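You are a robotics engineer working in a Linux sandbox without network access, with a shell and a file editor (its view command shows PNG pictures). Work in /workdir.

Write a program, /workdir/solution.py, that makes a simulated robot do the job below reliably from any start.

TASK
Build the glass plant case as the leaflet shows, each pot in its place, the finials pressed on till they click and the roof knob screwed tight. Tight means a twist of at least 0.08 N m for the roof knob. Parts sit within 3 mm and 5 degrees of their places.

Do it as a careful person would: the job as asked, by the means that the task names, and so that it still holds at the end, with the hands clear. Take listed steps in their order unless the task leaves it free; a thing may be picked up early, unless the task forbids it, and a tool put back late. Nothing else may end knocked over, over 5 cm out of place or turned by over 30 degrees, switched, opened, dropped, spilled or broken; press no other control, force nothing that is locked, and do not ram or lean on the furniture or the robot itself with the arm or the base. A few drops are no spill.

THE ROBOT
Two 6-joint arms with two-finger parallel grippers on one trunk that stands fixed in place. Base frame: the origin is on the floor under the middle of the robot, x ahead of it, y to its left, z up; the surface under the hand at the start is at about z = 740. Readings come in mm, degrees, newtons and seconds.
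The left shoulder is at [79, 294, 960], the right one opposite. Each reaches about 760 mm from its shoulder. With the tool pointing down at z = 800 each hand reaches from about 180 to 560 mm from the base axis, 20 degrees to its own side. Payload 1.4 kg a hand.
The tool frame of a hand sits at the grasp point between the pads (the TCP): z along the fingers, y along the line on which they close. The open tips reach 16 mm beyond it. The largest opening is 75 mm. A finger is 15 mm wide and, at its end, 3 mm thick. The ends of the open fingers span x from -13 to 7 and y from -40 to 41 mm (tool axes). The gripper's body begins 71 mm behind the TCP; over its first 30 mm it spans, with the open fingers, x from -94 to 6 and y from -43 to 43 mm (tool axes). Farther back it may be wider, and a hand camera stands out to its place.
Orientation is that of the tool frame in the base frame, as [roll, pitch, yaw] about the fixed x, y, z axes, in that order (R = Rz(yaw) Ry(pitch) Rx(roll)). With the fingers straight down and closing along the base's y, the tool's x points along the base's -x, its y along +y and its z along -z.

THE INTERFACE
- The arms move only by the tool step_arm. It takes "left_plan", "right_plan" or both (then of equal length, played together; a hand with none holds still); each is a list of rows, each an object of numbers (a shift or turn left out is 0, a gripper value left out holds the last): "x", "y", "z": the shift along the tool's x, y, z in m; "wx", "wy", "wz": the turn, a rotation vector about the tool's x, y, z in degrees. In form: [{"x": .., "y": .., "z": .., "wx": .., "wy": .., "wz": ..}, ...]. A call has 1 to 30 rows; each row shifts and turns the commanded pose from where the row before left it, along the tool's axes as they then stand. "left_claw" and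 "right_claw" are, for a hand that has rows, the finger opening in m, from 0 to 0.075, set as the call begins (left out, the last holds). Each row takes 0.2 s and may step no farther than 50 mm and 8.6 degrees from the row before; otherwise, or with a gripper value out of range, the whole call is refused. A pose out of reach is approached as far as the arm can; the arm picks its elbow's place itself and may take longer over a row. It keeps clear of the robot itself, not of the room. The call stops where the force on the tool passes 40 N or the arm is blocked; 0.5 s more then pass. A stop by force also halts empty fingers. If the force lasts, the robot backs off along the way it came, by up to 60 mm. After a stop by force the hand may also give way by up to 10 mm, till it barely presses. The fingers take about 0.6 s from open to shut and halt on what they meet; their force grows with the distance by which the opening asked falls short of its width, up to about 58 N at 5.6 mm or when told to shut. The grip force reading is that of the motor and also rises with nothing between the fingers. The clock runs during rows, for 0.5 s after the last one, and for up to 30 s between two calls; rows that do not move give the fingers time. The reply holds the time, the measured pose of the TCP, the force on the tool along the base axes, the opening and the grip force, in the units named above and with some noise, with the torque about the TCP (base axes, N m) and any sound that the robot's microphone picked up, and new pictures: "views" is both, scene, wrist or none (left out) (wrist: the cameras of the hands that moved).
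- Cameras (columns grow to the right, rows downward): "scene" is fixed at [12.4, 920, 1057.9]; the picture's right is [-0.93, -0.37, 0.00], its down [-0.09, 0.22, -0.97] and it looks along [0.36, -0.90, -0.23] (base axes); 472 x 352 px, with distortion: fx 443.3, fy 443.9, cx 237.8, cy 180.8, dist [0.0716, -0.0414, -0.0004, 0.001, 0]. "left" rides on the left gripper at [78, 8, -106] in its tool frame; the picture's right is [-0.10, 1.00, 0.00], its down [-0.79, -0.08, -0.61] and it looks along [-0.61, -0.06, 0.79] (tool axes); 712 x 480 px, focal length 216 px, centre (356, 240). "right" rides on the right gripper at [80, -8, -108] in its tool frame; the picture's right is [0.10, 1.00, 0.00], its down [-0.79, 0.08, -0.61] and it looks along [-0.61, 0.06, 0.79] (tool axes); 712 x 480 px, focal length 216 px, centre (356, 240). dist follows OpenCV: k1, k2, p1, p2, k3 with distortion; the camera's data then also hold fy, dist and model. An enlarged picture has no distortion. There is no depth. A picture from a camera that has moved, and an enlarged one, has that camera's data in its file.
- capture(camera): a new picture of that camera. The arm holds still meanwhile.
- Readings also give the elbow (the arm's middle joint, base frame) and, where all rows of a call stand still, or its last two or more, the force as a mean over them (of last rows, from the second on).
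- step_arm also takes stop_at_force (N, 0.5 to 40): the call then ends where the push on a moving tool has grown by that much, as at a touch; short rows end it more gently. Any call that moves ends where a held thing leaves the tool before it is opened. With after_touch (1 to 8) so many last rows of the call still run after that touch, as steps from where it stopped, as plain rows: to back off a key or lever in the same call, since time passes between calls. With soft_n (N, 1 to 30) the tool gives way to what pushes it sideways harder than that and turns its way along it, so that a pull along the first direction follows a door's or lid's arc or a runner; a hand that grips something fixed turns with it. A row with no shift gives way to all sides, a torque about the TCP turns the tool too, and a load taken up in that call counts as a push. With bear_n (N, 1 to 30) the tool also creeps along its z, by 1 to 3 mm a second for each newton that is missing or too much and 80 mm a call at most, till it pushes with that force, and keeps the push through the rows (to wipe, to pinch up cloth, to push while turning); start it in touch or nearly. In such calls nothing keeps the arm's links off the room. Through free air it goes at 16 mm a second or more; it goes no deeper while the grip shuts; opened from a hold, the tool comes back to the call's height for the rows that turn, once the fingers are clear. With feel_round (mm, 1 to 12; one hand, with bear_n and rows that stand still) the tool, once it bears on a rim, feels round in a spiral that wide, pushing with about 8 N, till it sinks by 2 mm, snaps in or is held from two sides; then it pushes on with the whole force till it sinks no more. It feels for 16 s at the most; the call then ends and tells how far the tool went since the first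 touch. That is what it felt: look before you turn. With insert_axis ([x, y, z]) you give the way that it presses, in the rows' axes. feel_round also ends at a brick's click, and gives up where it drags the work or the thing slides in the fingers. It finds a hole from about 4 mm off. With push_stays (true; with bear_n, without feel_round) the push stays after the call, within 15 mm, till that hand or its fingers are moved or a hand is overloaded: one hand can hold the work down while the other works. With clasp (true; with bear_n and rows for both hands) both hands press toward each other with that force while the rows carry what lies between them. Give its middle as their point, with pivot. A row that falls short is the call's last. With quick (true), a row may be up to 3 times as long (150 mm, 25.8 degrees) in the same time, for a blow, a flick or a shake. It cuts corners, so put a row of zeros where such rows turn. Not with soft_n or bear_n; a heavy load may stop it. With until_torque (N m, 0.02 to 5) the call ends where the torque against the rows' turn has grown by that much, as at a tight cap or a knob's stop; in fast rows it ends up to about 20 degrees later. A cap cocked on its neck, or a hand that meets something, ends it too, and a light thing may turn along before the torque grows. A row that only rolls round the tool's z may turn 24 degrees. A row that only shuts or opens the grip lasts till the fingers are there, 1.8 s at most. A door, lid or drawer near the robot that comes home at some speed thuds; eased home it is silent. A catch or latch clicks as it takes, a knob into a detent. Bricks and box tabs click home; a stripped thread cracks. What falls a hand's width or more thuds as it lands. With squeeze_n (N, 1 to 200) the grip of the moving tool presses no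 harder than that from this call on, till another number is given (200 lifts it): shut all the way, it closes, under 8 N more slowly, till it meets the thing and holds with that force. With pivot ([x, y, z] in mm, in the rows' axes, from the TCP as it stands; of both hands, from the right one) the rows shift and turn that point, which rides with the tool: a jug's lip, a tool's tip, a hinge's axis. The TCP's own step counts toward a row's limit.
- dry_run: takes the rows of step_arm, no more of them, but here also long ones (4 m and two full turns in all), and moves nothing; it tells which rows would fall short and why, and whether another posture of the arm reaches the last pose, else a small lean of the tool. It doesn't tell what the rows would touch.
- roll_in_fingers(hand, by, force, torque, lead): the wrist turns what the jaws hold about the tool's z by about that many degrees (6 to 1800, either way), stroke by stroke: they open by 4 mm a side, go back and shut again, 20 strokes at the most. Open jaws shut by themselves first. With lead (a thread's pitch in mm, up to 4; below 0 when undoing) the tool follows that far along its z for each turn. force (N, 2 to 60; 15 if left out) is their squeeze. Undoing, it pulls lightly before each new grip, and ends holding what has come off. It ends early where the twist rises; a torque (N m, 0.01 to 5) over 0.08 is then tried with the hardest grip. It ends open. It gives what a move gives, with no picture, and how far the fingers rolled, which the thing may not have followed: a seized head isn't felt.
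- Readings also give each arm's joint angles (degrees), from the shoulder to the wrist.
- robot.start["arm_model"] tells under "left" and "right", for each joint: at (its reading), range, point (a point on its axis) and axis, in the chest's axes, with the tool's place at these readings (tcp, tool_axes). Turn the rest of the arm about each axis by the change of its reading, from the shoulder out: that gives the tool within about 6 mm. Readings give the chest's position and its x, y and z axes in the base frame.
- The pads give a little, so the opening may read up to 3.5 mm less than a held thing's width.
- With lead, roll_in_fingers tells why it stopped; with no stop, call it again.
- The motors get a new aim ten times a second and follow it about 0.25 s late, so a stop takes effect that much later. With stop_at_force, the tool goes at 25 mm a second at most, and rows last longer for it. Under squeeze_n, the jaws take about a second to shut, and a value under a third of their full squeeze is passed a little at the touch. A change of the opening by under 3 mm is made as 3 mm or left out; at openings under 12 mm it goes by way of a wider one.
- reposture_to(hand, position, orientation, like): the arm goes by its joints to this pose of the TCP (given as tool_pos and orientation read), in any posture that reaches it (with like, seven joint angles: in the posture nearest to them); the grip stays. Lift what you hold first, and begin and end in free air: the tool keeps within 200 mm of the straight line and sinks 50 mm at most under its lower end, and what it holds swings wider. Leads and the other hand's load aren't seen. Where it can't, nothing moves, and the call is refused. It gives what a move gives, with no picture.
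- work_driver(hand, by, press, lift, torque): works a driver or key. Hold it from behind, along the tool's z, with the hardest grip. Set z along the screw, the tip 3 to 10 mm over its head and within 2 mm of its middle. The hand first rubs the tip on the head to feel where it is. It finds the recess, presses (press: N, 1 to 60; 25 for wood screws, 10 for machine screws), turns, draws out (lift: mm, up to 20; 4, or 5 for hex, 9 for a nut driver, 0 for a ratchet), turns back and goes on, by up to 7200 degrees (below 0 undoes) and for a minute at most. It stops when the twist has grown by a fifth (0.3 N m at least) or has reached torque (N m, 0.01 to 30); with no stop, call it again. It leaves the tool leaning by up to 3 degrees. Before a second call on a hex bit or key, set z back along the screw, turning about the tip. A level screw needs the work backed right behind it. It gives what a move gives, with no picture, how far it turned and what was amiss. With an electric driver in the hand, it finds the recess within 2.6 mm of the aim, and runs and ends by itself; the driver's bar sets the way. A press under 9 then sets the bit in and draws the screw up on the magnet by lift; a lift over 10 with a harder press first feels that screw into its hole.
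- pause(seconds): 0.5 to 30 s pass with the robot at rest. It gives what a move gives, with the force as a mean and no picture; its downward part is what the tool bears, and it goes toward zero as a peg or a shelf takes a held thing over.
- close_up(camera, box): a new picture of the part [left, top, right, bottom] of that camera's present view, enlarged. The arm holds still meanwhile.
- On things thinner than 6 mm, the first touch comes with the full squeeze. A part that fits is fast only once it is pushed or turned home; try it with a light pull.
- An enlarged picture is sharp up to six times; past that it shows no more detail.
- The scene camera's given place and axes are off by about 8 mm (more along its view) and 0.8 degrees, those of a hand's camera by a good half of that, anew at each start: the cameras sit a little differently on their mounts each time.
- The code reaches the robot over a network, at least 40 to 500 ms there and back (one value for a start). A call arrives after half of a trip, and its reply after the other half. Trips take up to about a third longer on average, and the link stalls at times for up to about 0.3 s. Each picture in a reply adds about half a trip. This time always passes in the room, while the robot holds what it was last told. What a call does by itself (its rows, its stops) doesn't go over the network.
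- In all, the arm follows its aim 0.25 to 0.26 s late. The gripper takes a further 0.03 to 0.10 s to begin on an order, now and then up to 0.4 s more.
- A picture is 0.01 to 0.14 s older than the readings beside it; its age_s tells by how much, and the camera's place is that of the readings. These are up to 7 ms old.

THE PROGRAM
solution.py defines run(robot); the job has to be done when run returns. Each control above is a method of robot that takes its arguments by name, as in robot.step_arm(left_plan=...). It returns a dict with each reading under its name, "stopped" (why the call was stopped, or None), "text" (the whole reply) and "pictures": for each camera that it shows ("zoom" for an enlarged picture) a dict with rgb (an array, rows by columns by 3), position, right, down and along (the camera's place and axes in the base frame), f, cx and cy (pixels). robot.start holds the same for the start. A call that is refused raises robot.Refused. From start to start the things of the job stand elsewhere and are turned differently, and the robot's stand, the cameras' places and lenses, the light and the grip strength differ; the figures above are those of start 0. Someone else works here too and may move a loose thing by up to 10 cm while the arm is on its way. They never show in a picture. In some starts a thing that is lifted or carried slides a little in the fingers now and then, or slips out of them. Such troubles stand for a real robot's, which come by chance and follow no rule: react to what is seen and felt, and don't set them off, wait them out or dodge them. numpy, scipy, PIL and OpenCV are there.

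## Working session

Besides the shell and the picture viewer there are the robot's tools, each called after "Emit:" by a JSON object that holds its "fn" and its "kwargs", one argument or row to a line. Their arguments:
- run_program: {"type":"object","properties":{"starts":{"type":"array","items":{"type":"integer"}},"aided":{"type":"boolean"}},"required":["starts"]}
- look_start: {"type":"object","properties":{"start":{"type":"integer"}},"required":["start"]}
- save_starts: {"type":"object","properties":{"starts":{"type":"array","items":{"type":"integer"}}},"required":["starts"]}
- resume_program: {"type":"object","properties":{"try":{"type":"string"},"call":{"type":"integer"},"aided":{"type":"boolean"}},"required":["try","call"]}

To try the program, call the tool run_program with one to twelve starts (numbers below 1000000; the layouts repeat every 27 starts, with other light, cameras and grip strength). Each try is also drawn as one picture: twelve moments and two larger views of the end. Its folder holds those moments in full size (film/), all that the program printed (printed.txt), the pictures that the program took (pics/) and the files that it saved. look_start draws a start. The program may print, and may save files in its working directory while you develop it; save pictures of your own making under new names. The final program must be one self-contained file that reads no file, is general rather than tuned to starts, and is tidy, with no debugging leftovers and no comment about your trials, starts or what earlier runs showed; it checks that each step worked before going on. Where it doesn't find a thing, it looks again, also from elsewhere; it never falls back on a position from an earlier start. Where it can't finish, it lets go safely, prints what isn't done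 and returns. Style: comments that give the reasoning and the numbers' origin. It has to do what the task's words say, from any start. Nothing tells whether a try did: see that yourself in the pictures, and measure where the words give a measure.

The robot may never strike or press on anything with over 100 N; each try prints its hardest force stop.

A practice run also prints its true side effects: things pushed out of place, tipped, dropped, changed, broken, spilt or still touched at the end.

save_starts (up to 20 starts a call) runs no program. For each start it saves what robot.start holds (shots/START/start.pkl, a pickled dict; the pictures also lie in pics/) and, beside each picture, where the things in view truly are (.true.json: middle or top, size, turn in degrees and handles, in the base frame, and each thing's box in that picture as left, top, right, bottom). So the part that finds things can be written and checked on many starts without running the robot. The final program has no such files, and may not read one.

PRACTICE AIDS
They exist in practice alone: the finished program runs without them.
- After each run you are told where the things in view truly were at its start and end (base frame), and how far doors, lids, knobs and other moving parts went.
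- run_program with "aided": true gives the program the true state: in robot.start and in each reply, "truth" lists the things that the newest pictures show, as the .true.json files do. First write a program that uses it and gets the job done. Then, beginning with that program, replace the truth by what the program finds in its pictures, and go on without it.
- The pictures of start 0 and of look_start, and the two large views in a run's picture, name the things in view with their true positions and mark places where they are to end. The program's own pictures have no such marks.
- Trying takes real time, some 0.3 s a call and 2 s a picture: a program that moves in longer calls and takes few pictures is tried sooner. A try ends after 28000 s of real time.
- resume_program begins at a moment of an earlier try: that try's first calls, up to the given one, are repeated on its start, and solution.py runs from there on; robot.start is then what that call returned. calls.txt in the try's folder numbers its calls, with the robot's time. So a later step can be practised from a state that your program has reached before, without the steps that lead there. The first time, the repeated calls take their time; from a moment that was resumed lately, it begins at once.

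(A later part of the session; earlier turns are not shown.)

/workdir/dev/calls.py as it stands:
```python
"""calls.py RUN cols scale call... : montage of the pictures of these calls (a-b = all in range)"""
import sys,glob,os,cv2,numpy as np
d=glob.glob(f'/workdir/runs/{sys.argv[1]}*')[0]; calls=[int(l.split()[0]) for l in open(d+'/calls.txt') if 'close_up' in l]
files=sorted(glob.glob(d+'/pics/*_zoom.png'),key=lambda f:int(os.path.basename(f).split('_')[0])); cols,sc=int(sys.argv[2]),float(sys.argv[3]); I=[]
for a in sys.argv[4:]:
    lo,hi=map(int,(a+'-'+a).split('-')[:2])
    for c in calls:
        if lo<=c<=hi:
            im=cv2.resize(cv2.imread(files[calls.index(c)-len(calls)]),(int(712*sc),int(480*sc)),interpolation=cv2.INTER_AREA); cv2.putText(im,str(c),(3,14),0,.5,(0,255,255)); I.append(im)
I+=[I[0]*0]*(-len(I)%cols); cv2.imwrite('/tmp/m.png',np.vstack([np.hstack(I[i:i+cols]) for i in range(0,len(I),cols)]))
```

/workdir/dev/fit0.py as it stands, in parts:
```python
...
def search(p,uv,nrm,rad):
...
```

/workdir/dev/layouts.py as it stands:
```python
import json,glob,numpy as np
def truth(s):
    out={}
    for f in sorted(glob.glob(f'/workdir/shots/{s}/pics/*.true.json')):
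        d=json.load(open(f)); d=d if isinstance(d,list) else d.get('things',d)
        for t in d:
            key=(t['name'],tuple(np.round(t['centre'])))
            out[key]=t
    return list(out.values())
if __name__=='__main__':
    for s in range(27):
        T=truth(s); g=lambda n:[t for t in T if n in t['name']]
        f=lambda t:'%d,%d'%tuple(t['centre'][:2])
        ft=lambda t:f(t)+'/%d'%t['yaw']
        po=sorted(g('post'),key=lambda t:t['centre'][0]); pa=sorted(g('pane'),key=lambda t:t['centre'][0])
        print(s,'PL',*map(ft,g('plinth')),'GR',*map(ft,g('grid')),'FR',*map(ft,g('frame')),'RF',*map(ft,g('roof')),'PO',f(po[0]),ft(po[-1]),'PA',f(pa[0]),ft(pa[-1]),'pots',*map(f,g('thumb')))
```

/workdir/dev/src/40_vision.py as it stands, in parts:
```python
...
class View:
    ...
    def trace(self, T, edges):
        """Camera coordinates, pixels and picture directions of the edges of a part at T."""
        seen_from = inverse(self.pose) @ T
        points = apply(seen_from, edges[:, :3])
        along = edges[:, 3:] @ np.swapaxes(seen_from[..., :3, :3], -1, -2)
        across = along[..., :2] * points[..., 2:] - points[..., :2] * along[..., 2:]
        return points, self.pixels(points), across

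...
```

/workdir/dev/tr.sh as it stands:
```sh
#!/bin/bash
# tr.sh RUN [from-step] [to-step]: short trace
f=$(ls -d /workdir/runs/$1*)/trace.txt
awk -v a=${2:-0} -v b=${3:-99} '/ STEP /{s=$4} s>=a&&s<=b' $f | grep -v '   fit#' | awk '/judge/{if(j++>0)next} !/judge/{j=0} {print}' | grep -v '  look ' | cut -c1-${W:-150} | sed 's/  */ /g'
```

View /workdir/runs/040_start53/film.png

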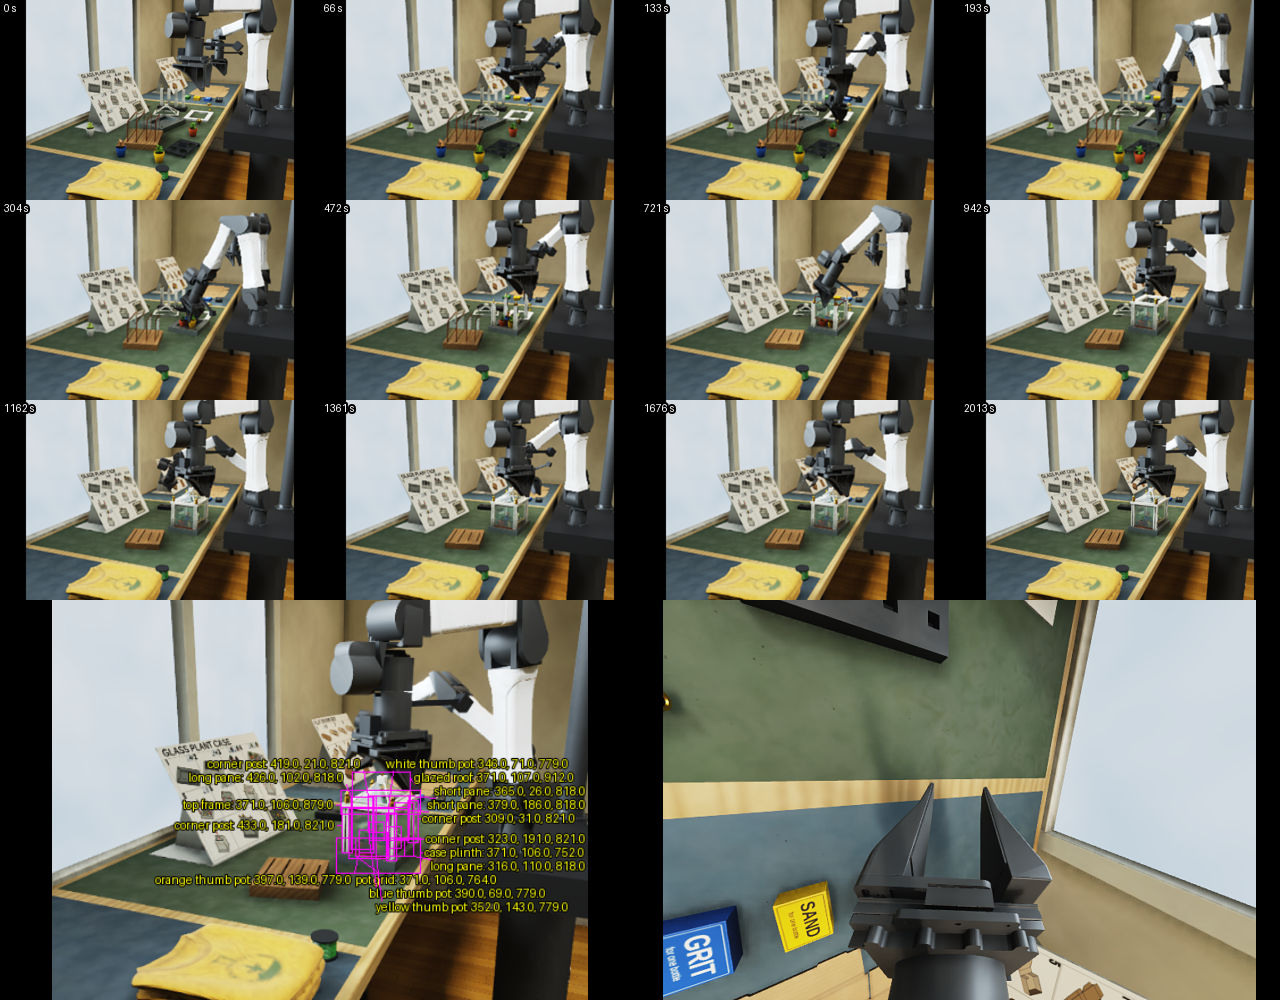

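```bash
cd /workdir; W=125 dev/tr.sh 040 | grep -v 'judge' | grep -v ' find .*False' | grep -v STEP
```

```text
[0 0s] begin 03:04:19
[61 105s] find pane rack True [507. 355.]
[61 108s] find post stand True [ 565. -197.]
[61 109s] find leaflet True [726. 116.]
[61 110s] find frame True [ 373. -108.]
[61 112s] find roof True [560. -79.]
[61 113s] find grid True [333. 377.]
[61 114s] find pot True [531. 519.] [380. 512.] [329. 213.] [759. 379.]
[61 115s] find knob True [345. 31.]
[61 118s] find finial True [ 368. -386.] [ 491. -259.] [ 336. -245.] [ 718. -190.]
[61 122s] leg plinth left from [451. 134. 766.] lean 0 to [301. 114. 766.] lean 0 table
[61 122s] leg knob right from [343. 30. 767.] lean 15 to [ 437. -357. 767.] lean 15 table
[61 124s] leg knob right from [343. 30. 767.] lean 15 to [ 437. -312. 767.] lean 15 table
[74 153s] lowered h 0.6 lag 5.6 F [-1.7 -0.4 12.9]
[76 157s] leg orange pot left from [329. 213. 782.] lean 0 to [456. 468. 782.] lean 0 table
[76 158s] leg orange pot left from [329. 213. 782.] lean 0 to [308. 492. 782.] lean 0 table
[89 176s] lowered h 0.1 lag 5.1 F [-0.8 -2.2 12.3]
[106 211s] no leg
[106 211s] leg grid left from [326. 378. 773.] lean 8 to [366. 101. 779.] lean 8 plinth
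[124 236s] lowered h -1.0 lag 4.7 F [-1.2 0.5 9.9]
[127 241s] leg orange pot left from [308. 492. 782.] lean 0 to [398. 134. 788.] lean 0 plinth
[146 265s] lowered h -0.9 lag 5.7 F [-3.3 -0.5 14.9]
[149 271s] leg blue pot left from [528. 518. 783.] lean 15 to [388. 64. 789.] lean 15 plinth
[170 302s] lowered h -1.5 lag 5.3 F [-0.9 0.1 11.9]
[173 307s] leg yellow pot left from [380. 506. 783.] lean 30 to [350. 142. 789.] lean 30 plinth
[188 337s] lowered h -1.4 lag 4.3 F [-7.3 6.1 26.2]
[191 343s] leg white pot left from [751. 382. 779.] lean 59 to [344. 486. 779.] lean 59 table
[204 362s] lowered h 1.3 lag 5.5 F [-3.1 -1.6 9.6]
[206 364s] leg white pot left from [353. 484. 782.] lean 0 to [347. 67. 788.] lean 0 plinth
[224 393s] lowered h -0.6 lag 5.5 F [-1.7 0.7 11.7]
[227 399s] leg post right from [ 497. -199. 857.] lean 46 to [435. 174. 859.] lean 46 plinth
[247 431s] lowered h -1.0 lag 6.8 F [-0.1 -1.4 7.7]
[250 435s] leg post right from [ 538. -196. 857.] lean 36 to [326. 186. 859.] lean 36 plinth
[269 463s] lowered h -0.3 lag 6.0 F [-1.1 -3.1 10.5]
[272 466s] leg post right from [ 585. -196. 857.] lean 24 to [419. 15. 859.] lean 24 plinth
[288 490s] lowered h 0.2 lag 5.5 F [ 1.7 0.6 11.3]
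[291 494s] leg post right from [ 633. -194. 857.] lean 36 to [309. 27. 859.] lean 36 plinth
[309 520s] lowered h -1.0 lag 4.8 F [-1.8 -4.2 12.1]
[327 552s] leg pane left from [521. 361. 819.] lean 19 to [427. 99. 838.] lean 19 plinth
[355 591s] lowered h -1.4 lag 3.7 F [ 4. -1. 7.5]
[358 597s] leg pane left from [486. 355. 819.] lean 19 to [318. 110. 838.] lean 19 plinth
[385 636s] lowered h -0.8 lag 4.5 F [ 0.2 1.2 16. ]
[388 641s] leg pane left from [451. 345. 819.] lean 23 to [360. 21. 838.] lean 23 plinth
[419 688s] lowered h -0.9 lag 2.5 F [-1.3 0.9 9.5]
[436 710s] leg pane left from [448. 342. 819.] lean 23 to [377. 180. 838.] lean 23 plinth
[468 759s] lowered h -1.1 lag 2.9 F [-0.5 0.5 13.8]
[471 765s] TROUBLE the pane is not where it was expected
[471 765s] leg pane left from [377. 180. 838.] lean 27 to [377. 180. 838.] lean 27 plinth
[503 821s] lowered h -1.5 lag 4.1 F [-5. 0.1 19.9]
[506 827s] TROUBLE the pane is not where it was expected
[510 834s] leg pane left from [376. 180. 838.] lean 23 to [376. 180. 838.] lean 23 plinth
[542 901s] lowered h -1.4 lag 3.6 F [-5.6 1.9 14.4]
[545 910s] leg frame right from [ 369. -188. 758.] lean 15 to [360. 20. 892.] lean 15 plinth
[565 948s] lowered h -1.1 lag 5.1 F [3.6 3.1 9.3]
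[568 954s] leg finial left from [ 334. -237. 757.] lean 50 to [434. 182. 907.] lean 40 plinth
[586 1009s] lowered h 2.6 lag 4.8 F [0.5 1.6 4.4]
[588 1018s] leg finial left from [433. 174. 904.] lean 15 to [433. 174. 904.] lean 15 plinth
[598 1046s] ! step_arm None ['heard: snap']
[600 1057s] leg finial right from [ 375. -384. 758.] lean 0 to [ 323. -234. 758.] lean 0 table
[612 1088s] lowered h 0.2 lag 4.2 F [ 1.6 -1.9 15.5]
[614 1094s] leg finial left from [ 315. -221. 757.] lean 50 to [319. 179. 907.] lean 40 plinth
[635 1152s] lowered h 3.2 lag 5.0 F [-1.2 0.8 2. ]
[637 1162s] leg finial left from [324. 187. 904.] lean 15 to [323. 186. 904.] lean 15 plinth
[644 1182s] ! step_arm None ['heard: snap']
[646 1189s] leg finial right from [ 491. -259. 759.] lean 15 to [414. 4. 899.] lean 75 plinth
[664 1239s] lowered h 0.6 lag 7.8 F [-1.6 -2.1 3.5]
[666 1247s] leg finial left from [416. 16. 904.] lean 15 to [416. 15. 904.] lean 15 plinth
[677 1275s] ! step_arm None ['heard: snap']
[679 1287s] leg finial right from [ 712. -193. 757.] lean 46 to [ 419. -132. 757.] lean 46 table
[682 1302s] leg finial right from [ 713. -191. 757.] lean 46 to [ 481. -276. 757.] lean 46 table
[694 1332s] lowered h 0.3 lag 5.3 F [-3.3 1.1 8.9]
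[696 1340s] leg finial right from [ 476. -282. 757.] lean 45 to [299. 29. 906.] lean 45 plinth
[710 1387s] lowered h 2.7 lag 7.3 F [-1. 1.4 4.7]
[712 1394s] leg finial left from [307. 27. 904.] lean 15 to [306. 27. 904.] lean 15 plinth
[722 1425s] ! step_arm None ['heard: snap']
[724 1435s] leg roof right from [554. -80. 807.] lean 30 to [371. 93. 944.] lean 30 plinth
[746 1489s] lowered h -1.3 lag 5.3 F [ 1.1 1.2 10.4]
[749 1500s] leg knob right from [ 436. -306. 766.] lean 40 to [373. 93. 971.] lean 40 plinth
[757 1520s] ! step_arm stopped in row 5 (right hand): the held thing left the tool; the commanded pose is now the measured 
[757 1520s] TROUBLE the right hand lost its load
[810 1637s] find knob True [465. 229.]
[810 1637s] leg knob left from [466. 235. 766.] lean 40 to [366. 97. 971.] lean 40 plinth
[876 1779s] find knob True [ 411. -308.]
[876 1779s] leg knob right from [ 406. -309. 767.] lean 30 to [371. 95. 971.] lean 30 plinth
[890 1805s] find knob True [ 229. -174.]
[890 1806s] leg knob left from [ 235. -171. 766.] lean 40 to [366. 97. 971.] lean 40 plinth
[989 1999s] TROUBLE the knob was not found
[1084 2195s] TROUBLE the knob was not found
[1170 2374s] TROUBLE the knob was not found
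[1264 2559s] TROUBLE the knob was not found
[1268 2568s] find knob True [236. 115.]
[1268 2568s] leg knob left from [236. 118. 767.] lean 15 to [370. 99. 971.] lean 15 plinth
[1352 2746s] TROUBLE the knob was not found
```

```bash
cd /workdir; grep -E '^\[(749|75[0-9]|76[0-9]) ' runs/040*/trace.txt | sed 's/  */ /g' | cut -c1-260; sed -n '749,762p' runs/040*/calls.txt | cut -c1-120; cd dev; python3 calls.py 040 4 0.5 749-790
```

```text
[749 1500s] fit#118 roof sh 0.73 n 247 su 1.7 d [ 1.67 1.08 0.43 0.11 -0.22 0.18] sd [0.17 0.08 0.14 0.11 0.12 0.1 ]
[749 1500s] STEP 23 the knob
[749 1500s] leg knob right from [ 436. -306. 766.] lean 40 to [373. 93. 971.] lean 40 plinth
[751 1509s] look [ 440. -312. 755.]
[751 1509s] judge knob 0.85 [ 439.38 -312.11 738.82] [0.5 0.38 0.12]
[753 1513s] fit#119 knob sh 0.89 n 111 su 1.6 d [ 0. 0.67 2.17 -0.5 0.09 0.07] sd [0.29 0.09 0.11 0.22 0.28 1.1 ]
[757 1520s] ! step_arm stopped in row 5 (right hand): the held thing left the tool; the commanded pose is now the measured one ['stopped in row 5 (right hand): the held thing left the tool; the commanded pose is now the measured one']
[757 1520s] TROUBLE the right hand lost its load
[760 1525s] look [ 438. -310. 750.]
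[760 1525s] judge knob 0.50 [ 410.97 -305.44 741.5 ] [0.45 0.39 0.16]
[760 1525s] judge knob 0.35 [ 235.17 -418.87 740.66] [0.52 0.36 0.12]
[762 1529s] look [ 411. -305. 756.]
[762 1529s] judge knob 0.41 [ 411.1 -304.31 747.69] [0.46 0.38 0.14]
[764 1536s] look [ 235. -419. 755.]
[764 1536s] find knob False [0. 0.]
[766 1540s] look [ 438. -310. 750.]
[766 1541s] judge knob 0.44 [ 412.34 -310.77 742.53] [0.5 0.38 0.12]
[766 1541s] judge knob 0.37 [ 242.13 -200.15 746.89] [0.43 0.38 0.19]
[768 1544s] look [ 412. -311. 757.]
749 1094.4 s close_up
750 1100.0 s step_arm
751 1100.1 s close_up
752 1102.6 s step_arm
753 1102.7 s close_up
754 1103.7 s step_arm
755 1105.1 s step_arm
756 1106.1 s step_arm
757 1107.7 s step_arm
758 1109.7 s step_arm
759 1111.9 s step_arm
760 1112.0 s close_up
761 1113.9 s step_arm
762 1114.0 s close_up
```

View /tmp/m.png

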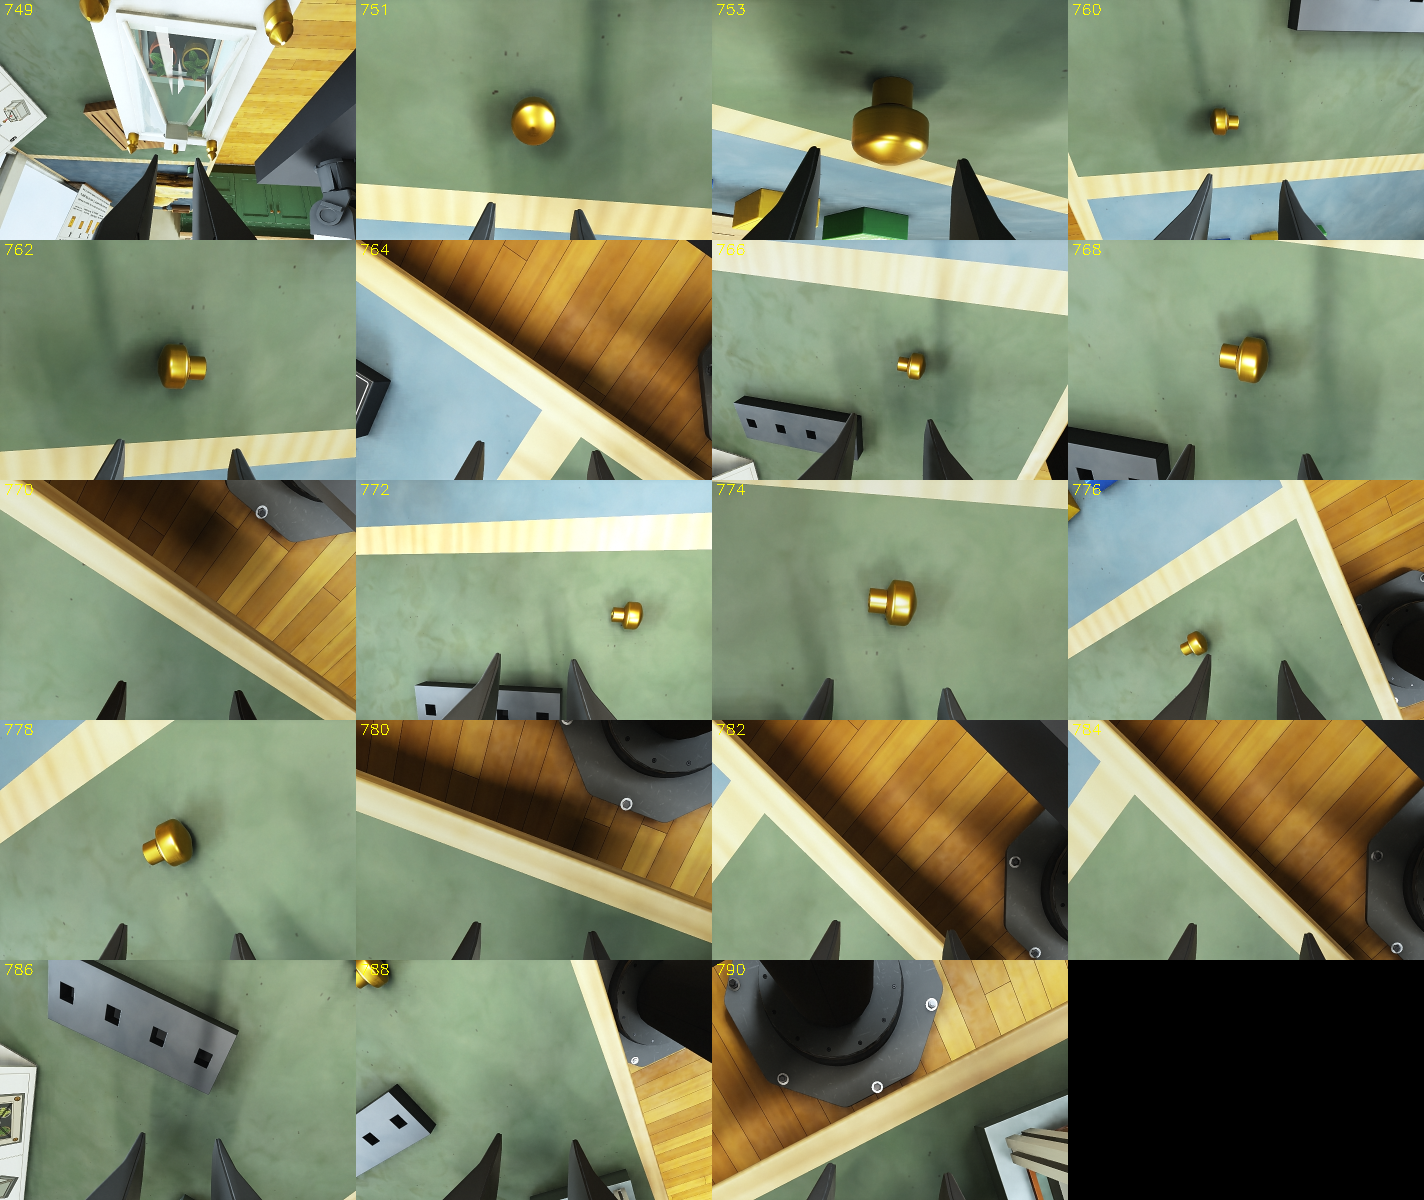

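```bash
cd /workdir; python3 - <<'EOF'
import re,glob
import numpy as np
for r in ('034','036','037','039','040'):
    for l in open(glob.glob(f'runs/{r}*')[0]+'/trace.txt'):
        m=re.search(r'(\S+ ?\S*)\(held\) sh (\S+) n (\d+) su (\S+) d \[(.*?)\]',l)
        if m:
            d=np.array(m[5].split(),float)
            if (float(m[4])>3 or float(m[2])<0.55): print(r,l.split()[0],m[1],m[2],m[4],d.round(1))
EOF
grep -E '^\[(46[8-9]|47[01]|50[3-9]|510|54[2-5]) ' runs/040*/trace.txt | sed 's/  */ /g' | cut -c1-120
```

```text
034 [477 fit#114 pane 0.57 3.1 [ 4.8  0.5 -1.2 -0.2 -2.4 -0.1]
034 [477 fit#115 pane 0.77 3.4 [15.4  0.6 -3.9 -0.1 -3.5  0.2]
034 [535 fit#132 finial 0.82 3.2 [ 0.3 -1.9 -0.3 -4.4 -0.7 -0. ]
037 [490 fit#65 post 0.70 4.0 [-3.9 -9.   0.6 -3.6  1.9 -0. ]
039 [181 fit#23 knob 0.74 3.5 [-2.1  0.8 -3.3 -0.7  0.3 -0. ]
039 [512 fit#80 finial 0.69 3.2 [-0.1 -1.1  1.3 -0.8  0.4  0.7]
039 [577 fit#90 finial 0.71 3.1 [ 0.2 -0.1 -1.5  2.5 -2.2 -0.1]
040 [692 fit#108 finial 0.87 3.7 [-1.   0.3  0.8 -2.2 -1.8 -0.3]
[468 759s] lowered h -1.1 lag 2.9 F [-0.5 0.5 13.8]
[471 765s] fit#71 pane sh 0.00 n 0 su 0.0 d [0. 0. 0. 0. 0. 0.] sd None
[471 765s] fit#72 pane sh 1.00 n 6 su 0.9 d [ 0.27 2.44 0.06 -1.01 0.09 0.66] sd [3.69 2.77 2.84 1.45 1.85 1.39]
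[471 765s] fit#73 pane sh 0.00 n 0 su 0.0 d [0. 0. 0. 0. 0. 0.] sd None
[471 765s] TROUBLE the pane is not where it was expected
[471 765s] leg pane left from [377. 180. 838.] lean 27 to [377. 180. 838.] lean 27 plinth
[503 821s] lowered h -1.5 lag 4.1 F [-5. 0.1 19.9]
[506 827s] fit#77 pane sh 0.00 n 0 su 0.0 d [0. 0. 0. 0. 0. 0.] sd None
[506 827s] fit#78 pane sh 0.00 n 0 su 0.0 d [0. 0. 0. 0. 0. 0.] sd None
[506 827s] fit#79 pane sh 0.00 n 0 su 0.0 d [0. 0. 0. 0. 0. 0.] sd None
[506 827s] TROUBLE the pane is not where it was expected
[508 831s] look [372. 99. 752.]
[508 831s] judge plinth 0.95 [371.7 100.41 739.9 ] None
[510 834s] look [380. 180. 818.]
[510 834s] judge pane 0.92 [379.74 178.89 764.59] None
[510 834s] leg pane left from [376. 180. 838.] lean 23 to [376. 180. 838.] lean 23 plinth
[542 901s] lowered h -1.4 lag 3.6 F [-5.6 1.9 14.4]
[545 909s] fit#83 pane sh 0.90 n 54 su 0.5 d [ 0.07 -0.03 0.31 -0. -0.04 -0.23] sd [1.23 0.88 0.92 0.47 0.62 0.21]
[545 909s] STEP 16 the frame
[545 910s] STEP 17 the frame
[545 910s] leg frame right from [ 369. -188. 758.] lean 15 to [360. 20. 892.] lean 15 plinth
```

```bash
cd /workdir/dev; cat src/30_parts.py; sed -n '/^class Shape/,$p' src/10_geom.py | head -120
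```

```text
# ---------------------------------------------------------------------------------------------
# The parts and the hand. Sizes were measured in close-up pictures. A part's origin is the middle
# of its foot, with z up and x along its long side.
# ---------------------------------------------------------------------------------------------

TABLE = 740.0


class Shape:
    """Edges to see a thing by, and solids to keep clear of; `opaque` are those that hide edges.
    `turned` and `rods` are rounded pieces, whose outline depends on the eye."""

    def __init__(self, edges, solids, turned=None, opaque=None, rods=None):
        self.edges = np.vstack([np.zeros((0, 6)), *edges])
        self.solids = np.array(solids)
        self.opaque = self.solids if opaque is None else np.reshape(opaque, (-1, PLANES, 4))
        self.turned, self.rods = turned, rods
        points = np.vstack([self.edges[:, :3], turned.rims[:, :3]]) if turned else self.edges[:, :3]
        low, high = points.min(0), points.max(0)
        self.middle = (low + high) / 2
        self.bounds = box(*np.transpose([low - 1, high + 1]).ravel())
        self.filling = combinations(*(np.linspace(a, b, 2 + int((b - a) / 20)) for a, b in zip(low, high))).T
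        self.radius = norm(points - self.middle, axis=1).max()
        self.hull = points[np.unique((points / 8).round(), axis=0, return_index=True)[1]]

    def edges_from(self, eye):
        """The edges that face the eye. The solids are shrunk, since the edges lie on them."""
        edges = np.vstack([self.edges] + [piece.outline(eye) for piece in (self.turned, self.rods) if piece])
        return edges[~hidden(self.opaque, eye, edges[:, :3], -0.12)]


class Group:
    """Several shapes, each at its pose, that are looked for as one."""

    def __init__(self, members):
        self.members = members
        self.opaque = np.concatenate([shape.opaque @ inverse(T) for shape, T in members])

    def edges_from(self, eye):
        edges = np.vstack([moved_edges(T, shape.edges_from(place_of(inverse(T), eye)))
                           for shape, T in self.members])
        return edges[~hidden(self.opaque, eye, edges[:, :3], -0.12)] if self.members[1:] else edges


def slab_edges(half_x, half_y, z0, z1):
    return [rectangle(half_x, half_y, z1), rectangle(half_x, half_y, z0, 8),
            uprights(half_x, half_y, z0, z1)]


SOCKETS = [(80 * a, 55 * b) for a, b in CORNERS]
GRID_HOLES = [(36 * a, 22 * b) for a, b in CORNERS]


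def plinth_shape():
    edges = slab_edges(98, 73, 0, 24) + [rectangle(71.2, 46.1, 24), rectangle(71.2, 46.1, 6, 7)]
    edges += [rectangle(6.26, 6.26, 24, 2.5, x, y) for x, y in SOCKETS]
    return Shape(edges, walls(98, 73, 71.2, 46.1, 0, 24) + [block(98, 73, 0, 6)])


def grid_shape():
    edges = [rectangle(69.5, 44.5, 14), rectangle(69.5, 44.5, 11, 10), rectangle(2.8, 16, 36, 3),
             uprights(2.8, 16, 14, 36)] + [circle(17, 14, 24, x, y) for x, y in GRID_HOLES]
    return Shape(edges, [block(69.5, 44.5, 11, 14), block(2.8, 16, 14, 36)])


def pot_shape():
    """The plant's leaves spread as wide as the rim and hide the inside."""
    body = [cone(14, 0, 17.4, 28.9), cone(19, 28.9, 19, 38.5)]
    return Shape([circle(19, 38.5, 40), circle(16.8, 38.5, 30)], body + [cone(15, 38, 15, 66)],
                 Turned([(0, 0), (12.4, 0), (14, 1.6), (17.4, 28.9), (19, 28.9), (19, 38.5)], 1.6),
                 opaque=body + [cone(17, 44, 14, 56)])


def post_shape():
    edges = [uprights(8, 8, 17, 127), uprights(6, 6, 2, 17, 3), rectangle(6, 6, 0, 3)]
    opaque = [block(4, 4, 17, 127), block(6, 6, 0, 17), cone(2.95, 127, 2.95, 145)]
    for a, b in CORNERS:
        edges += [line((8 * a, 1.95 * b, 17), (8 * a, 1.95 * b, 120), 8),
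                  line((1.95 * a, 8 * b, 17), (1.95 * a, 8 * b, 120), 8),
                  rectangle(2.3, 2.3, 127, 1.5, 5.7 * a, 5.7 * b),
                  line((8 * a, 1.95 * b, 17), (8 * a, 8 * b, 17), 1.5),
                  line((1.95 * a, 8 * b, 17), (8 * a, 8 * b, 17), 1.5)]
        opaque += [box(1.95 * a, 8 * a, 1.95 * b, 8 * b, 17, 120),
                   box(3.4 * a, 8 * a, 3.4 * b, 8 * b, 120, 127)]
    return Shape(edges, [block(8, 8, 0, 127), block(3, 3, 127, 148)],
                 Turned([(2.95, 127), (2.95, 145), (1.2, 148), (0, 148)]), opaque)


def pane_shape(half):
    inner = half - 4.5  # the glass has a red-brown border
    edges = [rectangle(half, 1.5, 108, 3), rectangle(half, 1.5, 0, 6), uprights(half, 1.5, 0, 108),
             uprights(inner, 1.5, 4.5, 103.5, 6)]
    edges += [line((-inner, y, z), (inner, y, z), 6) for y in (1.5, -1.5) for z in (4.5, 103.5)]
    # In the hand a pane is seen edge on, and only its corners tell where it is in its own plane.
    edges += [line((x, -1.4, z), (x, 1.4, z), 0.35) for x in (half, -half) for z in (0, 108)]
    border = [block(half, 1.5, 103.5, 108), block(half, 1.5, 0, 4.5)]
    border += [box(s * half, s * inner, -1.5, 1.5, 0, 108) for s in (1, -1)]
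    return Shape(edges, [block(half, 1.5, 0, 108)], opaque=border)


def frame_shape():
    edges = slab_edges(92, 67, 0, 10) + [rectangle(67.9, 42.9, 10), rectangle(67.9, 42.9, 0, 8)]
    return Shape(edges + [circle(3.5, 10, 12, x, y) for x, y in SOCKETS],
                 walls(92, 67, 67.9, 42.9, 0, 10))


def roof_shape():
    edges = [rectangle(72, 47, 10, 7), rectangle(72, 47, 7, 12), rectangle(63, 38, 10),
             rectangle(10, 10, 62.5, 2), uprights(9.8, 9.8, 49, 62.5, 2), circle(2.05, 70.2, 16)]
    rim, hub = walls(72, 47, 63, 38, 7, 10), block(9.8, 9.8, 45, 62.5)
    ribs = [((60.4 * a, 38.2 * b, 14.5), (13 * a, 11.8 * b, 44.5)) for a, b in CORNERS]
    slopes = np.array([[38, 0, 56, -3120], [-38, 0, 56, -3120], [0, 38, 31, -1890], [0, -38, 31, -1890],
                       [0, 0, -1, 0], [0, 0, 1, -47], [1, 0, 0, -72], [-1, 0, 0, -72],
                       [0, 1, 0, -47], [0, -1, 0, -47]], float)
    glass = solid(slopes / norm(slopes[:, :3], axis=1, keepdims=True))
    return Shape(edges, [block(72, 47, 7, 10), glass, hub, block(3, 3, 62, 70)],
                 Turned([(2.8, 62.5), (2.8, 68.9), (2.05, 70.2), (0, 70.2)]),
                 rim + [bar(*rib, 1.4) for rib in ribs] + [hub], Rods([line(*rib) for rib in ribs], 2.25))


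def turned_shape(profile):
    solids = [cone(*a, *b) for a, b in zip(profile, profile[1:]) if a[1] < b[1]]
    return Shape([], solids, Turned([(0, 0), *profile, (0, profile[-1][1])], 1.0))


SLOTS = (-54, -18, 18, 54)  # in the rack: two for the short panes, then two for the long ones


def rack_shape():
    slots = [rectangle(52.5 if y < 0 else 77.5, 2.1, 25, y=y) for y in SLOTS]
    return Shape(slab_edges(86, 70, 0, 25) + slots, [block(86, 70, 0, 25)])


def stand_shape():
    return Shape(slab_edges(90, 30, 0, 22), [block(90, 30, 0, 22)])


def easel_shape():
    """The leaflet's board, which leans back by 30 degrees."""
    edges = [line((0, -210, 3), (0, 210, 3), 14)] + [line((0, y, 3), (75, y, 133)) for y in (210, -210)]
    body = solid([[-0.866, 0, 0.5, -1.5], [0, 1, 0, -210], [0, -1, 0, -210], [0, 0, 1, -265],
                  [1, 0, 0, -190], [0, 0, -1, 0]])
    return Shape(edges, [body])


# Cross-sections of a finger from its tip back: z, x of its back, thickness. Its front is at x = 6.3.
FINGER = np.array([(15.5, -6, 2.8), (-12, -28, 7.6), (-42, -58, 20), (-62, -90, 30), (-73, -90, 30)])


def finger_shape(width):
    """The fingers' edges that the hand's own camera sees, in the tool frame."""
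    edges = np.vstack([line((6.2, 2.66, 14.7), (6.2, 7.52, -12.2), 1.7),
                       line((6.2, 7.52, -12.2), (6.2, 20.06, -42), 2.5),
                       line((6.2, 0.05, 14.7), (-5.8, 0.05, 15), 1.3),
                       line((-5.8, 0.05, 15), (-28, 0.38, -12), 2.5),
                       line((6.2, 0.3, 14.7), (6.2, 2.6, 14.7), 0.7)])
    edges[:, 1] += width / 2
    return Shape([edges, edges * [1, -1, 1, 1, -1, 1]], [], opaque=[])


def hand_solids(width):
    """What the hand hides from its own camera."""
    solids = [box(-94, 8, -50, 50, -101, -71), block(30, 30, -200, -100, x=-44)]
    for (z0, x0, u0), (z1, x1, u1) in zip(FINGER, FINGER[1:]):
        back, thick = (x1 - x0) / (z1 - z0), (u1 - u0) / (z1 - z0)
        for s in (1, -1):
            planes = np.array([[1, 0, 0, -6.3], [-1, 0, back, x0 - back * z0], [0, -s, 0, width / 2],
                               [0, s, -thick, thick * z0 - u0 - width / 2], [0, 0, 1, -z0], [0, 0, -1, z1]])
            solids.append(solid(planes / norm(planes[:, :3], axis=1, keepdims=True)))
    return np.array(solids)


@functools.cache
def hand_spheres(width, camera):
    """Rows (x, y, z, radius) that fill the fingers, the gripper's body, the wrist and the camera.
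    They grow away from the fingertips, by what a turn of 2 degrees would move them."""
    rows, z = [], 14.0
    while z > -70:
        back, thick = (np.interp(-z, -FINGER[:, 0], FINGER[:, k]) for k in (1, 2))
        r = thick / 2
        for x in np.linspace(6.3 - r, back + r, int((6.3 - back) / max(1.5 * r, 3)) + 1):
            rows += [(x, s * (width / 2 + r), z, r) for s in (1, -1)]
        z -= max(1.4 * r, 3)
    rows += [(x, y, -86, 16) for x in np.linspace(-80, -8, 5) for y in np.linspace(-40, 40, 5)]
    rows += [(-88, y, -60, 12) for y in (-30, -10, 10, 30)]  # the fingers' heels
    rows += [(-44, 0, z, 36) for z in (-120, -150, -180)] + [(-85, 0, -135, 25)]
    rows += [(camera[0] + 6, camera[1], camera[2] - 8, 16)]
    rows = np.array(rows + [(x, camera[1], -125, 10) for x in (0, 18, 36, 54)])
    rows[:, 3] += 0.035 * np.hypot(rows[:, 0], rows[:, 2] - 10)
    return rows
```

```bash
cd /workdir/dev; cat mock.py; sed -n '/^def pointing/,/^$/p' src/*.py
```

```text
"""planner dry run: ideal robot, perfect sight.  python3 mock.py [v] [bad=0.05] starts..."""
from lib import *
import lib,traceback
from layouts import truth
V='v' in sys.argv; OPT=dict(a.split('=') for a in sys.argv[1:] if '=' in a); BAD=float(OPT.get('bad',0)); SEED=int(OPT.get('seed',0))
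rng=np.random.default_rng(SEED); NOTES=[]; JOB=[None]; STEP=['']
def note(*a):
    s=' '.join(map(str,a))
    if 'no hand can' not in s and 'made up' not in s and 'lost its' not in s and 'look_for' not in s: NOTES.append(STEP[0]+':'+s)
    if V: print('   ##',s,flush=True)
def log(*a):
    if V: print(*a,flush=True)
class Robot:
    class Refused(Exception): pass
    def __init__(s,start):
        s.start=start; s.r={k:v for k,v in start.items() if k!='pictures'}; s.cmd={}; s.clock=0; s.pics=0; s.calls=0; s.rolled=0
        for h in('left','right'):
            T=shift(*start[h+'_tool_pos']); T[:3,:3]=Rotation.from_euler('xyz',start[h+'_orientation'],degrees=True).as_matrix(); s.cmd[h]=T
    def step_arm(s,**k):
        job=JOB[0]; h='left' if 'left_plan' in k else 'right'; arm=job.arms[h=='right']; rows=k[h+'_plan']; assert 1<=len(rows)<=30
        poses=[s.cmd[h]]; s.r['text']=''; s.r['stopped']=None
        for r in rows:
            v=np.array([r[x] for x in('x','y','z','wx','wy','wz')])*([1e3]*3+[1]*3)
            if norm(v[:3])>50 or norm(v[3:])>8.6: raise s.Refused('row %s'%v)
            poses.append(poses[-1]@from_vector(v))
        s.cmd[h]=poses[-1]; s.clock+=.2*len(rows)+.8; s.calls+=1
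        q=arm.kin.joints_for(np.array(poses)); T=arm.model.true_pose(q[-1]); tcp=T[:3,3]
        near=min((t for t in job.things if not t.lost and len(t.kind.grips)),key=lambda t:depth_outside(t.shape.solids@inverse(t.pose),apply(T,[(0,0,8),(0,0,12)])).min())
        if h+'_claw' in k:
            w=1000*k[h+'_claw']; s.clock+=.4
            if w<1 and depth_outside(near.shape.solids@inverse(near.pose),apply(T,[(0,0,8),(0,0,12)])).min()<3: w=near.kind.width-.5
            s.r[h+'_width']=w
        held=job.carried(arm)
        if held and BAD and rng.random()<BAD/4: s.r[h+'_width']=0.; log('  SLIP')
        if 'until_torque' in k: s.rolled+=gap(poses[0],poses[-1])[1]
        s.r[h+'_ft_torque']=[0,0,.5*(s.rolled>2100)]
        if arm.kin.slack(q).min()<-9: note('joint limit',h,round(arm.kin.slack(q).min()))
        fam=job.family(job.dragged)+[near] if job.dragging else []
        room=job.clearance(arm,q,s.r[h+'_width'],job.solids([held]+(fam if job.dragging else [near]))).min()
        if room<-4: note('room',h,round(room),culprit(job,arm,q,s.r[h+'_width'],[held]+(fam if job.dragging else [near]))[1],tcp.round())
        s.r[h+'_tool_pos']=list(s.cmd[h][:3,3]); s.r[h+'_orientation']=list(Rotation.from_matrix(s.cmd[h][:3,:3]).as_euler('xyz',degrees=True))
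        return dict(s.r)
    def close_up(s,camera,box):
        s.pics+=1; l,t,r,b=box; z=712/(r-l); assert 0<=l+1e-6 and r<=712.001 and 0<=t+1e-6 and b<=480.001,box
        return dict(pictures=dict(zoom=dict(f=216*z,cx=(356-l)*z,cy=(240-t)*z,size=(712,round((b-t)*z)))))
class GeoView(View):
    def __init__(s,p,pose,blockers=()):
        s.f=p['f']; s.centre=np.array([p['cx'],p['cy']])-.5; s.size=np.array(p['size']); s.pose,s.eye=pose,pose[:3,3]; s.blockers=np.reshape(blockers,(-1,PLANES,4))
lib.View=GeoView
def fit(shape,guess,doubt,views,rough=True):
    n=sum(len(visible_edges(shape,guess,v)) for v in views)
    return Fit(guess,.9,int(.8*n))
lib.fit_pose=fit; lib.outline_colours=lambda *a:[np.array([BRASS])]*2
class NoSearch:
    def __init__(s,*a): pass
lib.Search=NoSearch
_tr=Trouble.__init__
def _t(s,*a): note('TROUBLE',*a); _tr(s,*a)
Trouble.__init__=_t
class Mock(Job):
    dragging=False; legs=0
    def survey(s): pass
    def route(s,*a): s.lastgo=a; return super().route(*a)
    def judge(s,t,guess,views,spun):
        if s.moved.get(t) is not None: guess=s.moved[t]; s.moved[t]=None; return .9,guess,None
        m,T,c=super().judge(t,guess,views,spun)
        return m,(T if not BAD or t.base else shift(*rng.normal(0,1.2,2))@T),c
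    def guesses(s,*a): return [(0.,NOWHERE,None)]
    def see(s,things,*a,**k):
        if rng.random()<BAD: raise Trouble('(made up) not seen')
        t=things[0].base if things[0].base in(s.stand,s.rack) else things[0]
        if not t.base and t is not s.plinth and rng.random()<BAD and t not in s.moved:
            for _ in range(30):
                a=rng.uniform(0,6.3); d=rng.uniform(30,100); c=shift(*t.middle); T=shift(d*np.cos(a),d*np.sin(a))@c@turn(Z_AXIS,rng.uniform(-15,15))@inverse(c)@t.pose
                m=place_of(T,t.shape.middle); far=lambda m:min(norm(m[:2]-a.kin.base) for a in s.arms)
                if set(s.in_the_way(Thing('',t.kind,T),T,8))<={t} and s.on_mat(apply(T,t.shape.filling)).min()>-10 and far(m)<max(far(t.middle),600) and s.clearance(s.leg.arm if s.leg else s.arms[0],(s.leg.arm if s.leg else s.arms[0]).q,50,np.concatenate([o.shape.solids@inverse(T@inverse(t.pose)@o.pose) for o in s.family(t)])).min()>10:
                    s.moved[t]=T; log('  MOVED',t.name,t.middle.round(),m.round()); raise Trouble('(made up) moved')
        return super().see(things,*a,**k)
    def look_for(s,things,near,*a,**k):
        t=things[0]; s.look_at(np.array([*near[:2],750]),130); note('look_for',t.name)
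        if t.kind in s.holes or not len(t.kind.grips) or t is s.plinth: return False
        t.put(flat_pose(*near[:2],740,0)); spots=s.spots(t); t.put(min(spots,key=lambda p:norm(p.pose[:2,3]-near[:2])).pose); return True
    def lower(s,arm,thing,goal,seat):
        arm.slide(raised(goal,seat.entry+4)@inverse(thing.local)); arm.slide(goal@inverse(thing.local)); arm.robot.clock+=4+seat.entry/7; return 0.
    def plan(s,thing,seat,*a,**k):
        s.last=(thing,seat); return super().plan(thing,seat,*a,**k)
    def press_on(s,thing,leg):
        s.grasp(thing,leg); leg.arm.held_width=0; leg.arm.robot.clock+=8; leg.arm.clicked=True; s.let_go(leg.arm,thing)
    def drag(s,thing,handle,leg):
        log(' drag',thing.name,thing.pose[:2,3].round(),'->',leg.seat.pose[:2,3].round(),round(float(yaw_of(leg.seat.pose)))); s.dragging=True; s.drags.append(thing.name[:4])
        s.dragged=thing
        for o in s.in_the_way(thing,leg.seat.pose,2):
            if not(thing is s.frame and o.kind.shape.radius<45): note('drag hits',o.name)
        if BAD: d=gap(thing.pose,leg.seat.pose)[0]; leg.seat=Seat(between(thing.pose,leg.seat.pose,max(1-rng.uniform(0,20 if thing is s.plinth else 13)/d,0))@turn(Z_AXIS,rng.normal(0,2)))
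        try: super().drag(thing,handle,leg)
        finally: s.dragging=False
    def take(s,t,l):
        A=t.pose@l.grip; B=l.seat.pose@l.spin@l.grip; s.taken.append(t.name.split()[-1][:3]+'~'*int(t.kind.askew[l.choice[2]]))
        log(' leg',t.name,l.arm.hand,'from',A[:3,3].round(),'lean %.0f'%(180-lean_of(A)),'to',B[:3,3].round(),'lean %.0f'%(180-lean_of(B)),l.seat.base.name if l.seat.base else 'table')
        super().take(t,l)
    def let_go(s,arm,thing):
        if thing.kind is FINIAL and not thing.base and s.leg and thing.kind.askew[s.leg.choice[2]]:
            y=arm.pose[:3,1]; d=unit(np.array([-y[1],y[0],0])); a=thing.pose[:3,2]; d=d*np.sign(d@a); m=thing.middle
            T=flat_pose(0,0,0,bearing(d))@FINIAL.stances[0]; thing.lay(shift(*(m-place_of(T,thing.shape.middle)))@T)
        super().let_go(arm,thing)
def world(n):
    start=pickle.load(open(f'/workdir/shots/{n}/start.pkl','rb')); job=JOB[0]=Mock(Robot(start)); job.taken=[]; job.drags=[]; job.moved={}
    if n==15:
        j=load_ck('018',1); w=dict(mat=j.mat,things=[(t.name,t.local) for t in j.things],errors=[a.model.errors for a in j.arms])
    elif os.path.exists(f'worlds/{n}.pkl'): w=pickle.load(open(f'worlds/{n}.pkl','rb'))
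    else: w=None
    r=np.random.default_rng(n+100*SEED)
    if w:
        job.mat=w['mat']
        for t,(name,l) in zip(job.things,w['things']): t.name,t.local=name,l
        for a,e in zip(job.arms,w['errors']): a.model.errors=e; a.resync()
    else:
        T=truth(n); g=lambda n:sorted([t for t in T if n in t['name']],key=lambda t:t['centre'][0]); P=lambda t,d=0:flat_pose(*t['centre'][:2],740,t['yaw']+d)
        job.plinth.put(P(g('plinth')[0])); job.grid.put(P(g('grid')[0])); job.frame.put(P(g('frame')[0])); job.roof.put(P(g('roof')[0]))
        for p,t in zip(job.pots,g('thumb')): p.put(P(t)); p.name=t['name'].split()[0]+' pot'
        for h,k in((job.rack,'pane'),(job.stand,'post')):
            c=np.array([t['centre'][:2] for t in g(k)]); h.put(flat_pose(*c.mean(0),740,bearing(c[-1]-c[0])-90*(k=='pane')))
        c=np.array([t['centre'][:2] for t in T]); x0=c[:,0].min()-25; ym=(c[:,1].min()+c[:,1].max())/2
        job.mat=np.array([(x0,ym-470),(836,ym-470),(836,ym+470),(x0,ym+470)])
        for _ in range(200):
            job.easel.put(flat_pose(x0+r.uniform(410,480),ym+r.uniform(-70,70),740,0))
            if not job.in_the_way(job.easel,job.easel.pose,3): break
    for t in [job.knob]+job.finials:
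        if not w or SEED or (n,t) in((13,job.finials[3]),(14,job.finials[3])):
            t.put(NOWHERE); lo,hi=job.mat.min(0),job.mat.max(0); ym=(lo[1]+hi[1])/2
            for _ in range(999):
                t.put(flat_pose(lo[0]+r.uniform(5,480),ym+(r.uniform(-200,200) if t is job.knob else r.uniform(-510,-130)),740,r.uniform(0,360))@t.kind.stances[0])
                if not job.in_the_way(t,t.pose,15): break
    across=np.concatenate([job.mat[:,1]]+[apply(t.pose,t.shape.hull)[:,1]+d for t in job.things if not t.lost for d in(20,-20)])
    job.barred=[box(0,2000,across.max()+25,2000,0,TABLE+70),box(0,2000,across.min()-25,-2000,0,TABLE+70)]
    return job
def culprit(job,arm,q,w,without):
    named=[('fix%d'%i,[b]) for i,b in enumerate(job.FIXED+job.barred)]+[(t.name,t.shape.solids@inverse(t.pose)) for t in job.things if t not in without and not t.lost]
    return min((job.clearance(arm,q,w,np.array(b)).min(),n) for n,b in named)
def why(job,thing,pose,rise):
    k=thing.kind; spins=k.spins if lean_of(pose)<45 else k.spins[:1]; out=[]
    for arm in job.arms:
        for g,grip in enumerate(k.grips):
            for sp in spins:
                T=pose@sp@grip; q=arm.joints_for(np.array([T,T@shift(z=-k.back),raised(T,rise)])); sl=arm.kin.slack(q).min()
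                out.append((sl,arm,g,q,T))
    ok=[o for o in out if o[0]>1.5]
    if not ok: return 'no reach (best slack %.0f)'%max(o[0] for o in out)
    rooms=[job.clearance(a,q,k.openings[g],job.solids([thing])).min() for _,a,g,q,_ in ok]
    return '%d in reach, %d free; '%(len(ok),sum(r>-1 for r in rooms))+' '.join('%s g%d sl%.0f:%.0f %s'%(ok[i][1].hand[0],ok[i][2],ok[i][0],*culprit(job,ok[i][1],ok[i][3],k.openings[ok[i][2]],[thing])) for i in np.argsort(rooms)[::-1][:3])
def state(job):
    ref=lambda b:None if b is None else ('arm',job.arms.index(b)) if b in job.arms else ('thing',job.things.index(b))
    return dict(things=[(t.name,t.local,ref(t.base)) for t in job.things],arms=[(a.model.errors,a.aim,a.q,a.width,a.parked) for a in job.arms],
        attrs={k:v for k,v in vars(job).items() if k in('mat','barred','kept_clear','coming','front','rack_home')},start=job.arms[0].robot.start,go=(job.arms.index(job.lastgo[0]),*job.lastgo[1:]))
def play(n):
    global rng; rng=np.random.default_rng(n+100*SEED)
    NOTES.clear(); job=world(n); rack=job.rack.pose; t0=time.process_time(); res='OK'
    plan_picture(job,f'/tmp/plan{n}.png')
    try:
        for i,(name,step) in enumerate(job.steps()):
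            if i>=int(OPT.get('until',99)): break
            STEP[0]=str(i); log('STEP',i,name,'%.0f'%job.arms[0].robot.clock); step()
        else: job.stand_down()
    except Trouble as e:
        res='FAIL %d %s'%(i,e)
        if 'no free way' in res:
            arm,goal,w=job.lastgo; held=job.carried(arm); load=apply(held.local,held.shape.hull) if held else None
            res+=' | holds %s at %s -> %s slack %.0f rooms %s %s %s'%(held and held.name,arm.pose[:3,3].round(),arm.model.true_pose(goal)[:3,3].round(),arm.kin.slack(goal),job.clearance(arm,[arm.q,goal],w,job.solids([held]),load).round(),culprit(job,arm,arm.q,w,[held]),culprit(job,arm,goal,w,[held]))
        if 'no hand can carry' in res:
            t,seat=job.last; res+=' @%s HERE %s'%(t.middle[:2].round(),why(job,t,t.pose,LIFT))+(' THERE '+why(job,t,seat.pose,seat.entry+12) if seat else '')
    except Exception: res='CRASH %d '%i+traceback.format_exc()[-900:]
    if res!='OK': pickle.dump(state(job),open(f'/tmp/fail{n}.pkl','wb'))
    plan_picture(job,f'/tmp/end{n}.png'); R=job.arms[0].robot; import collections
    print(n,res,'| sim %.0f pics %d cpu %.0f'%(R.clock,R.pics,time.process_time()-t0),'site',job.plinth.pose[:2,3].round(),round(float(yaw_of(job.plinth.pose))),'rack %.0f'%gap(rack,job.rack.pose)[0],'drags',*job.drags,'|',*['%s%d'%kv for kv in collections.Counter(job.taken).items()],flush=True)
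    if NOTES and not V: print('     ',' ; '.join(NOTES)[:int(OPT.get('cut',420))],flush=True)
    return job
if __name__=='__main__':
    for n in [int(a) for a in sys.argv[1:] if a.isdigit()]: play(n)
def pointing(point, heading=0.0, tilt=0.0, side=0.0, back=0.0):
    """The tool, `back` mm short of a point: upright with its camera behind it as seen along the
    heading, then with its tips swung ahead by `tilt` and to the left by `side`."""
    return (shift(*point) @ turn(Z_AXIS, heading) @ turn(Y_AXIS, np.negative(tilt)) @ turn(X_AXIS, side)
            @ turn(Y_AXIS, 180) @ shift(z=np.negative(back)))
```

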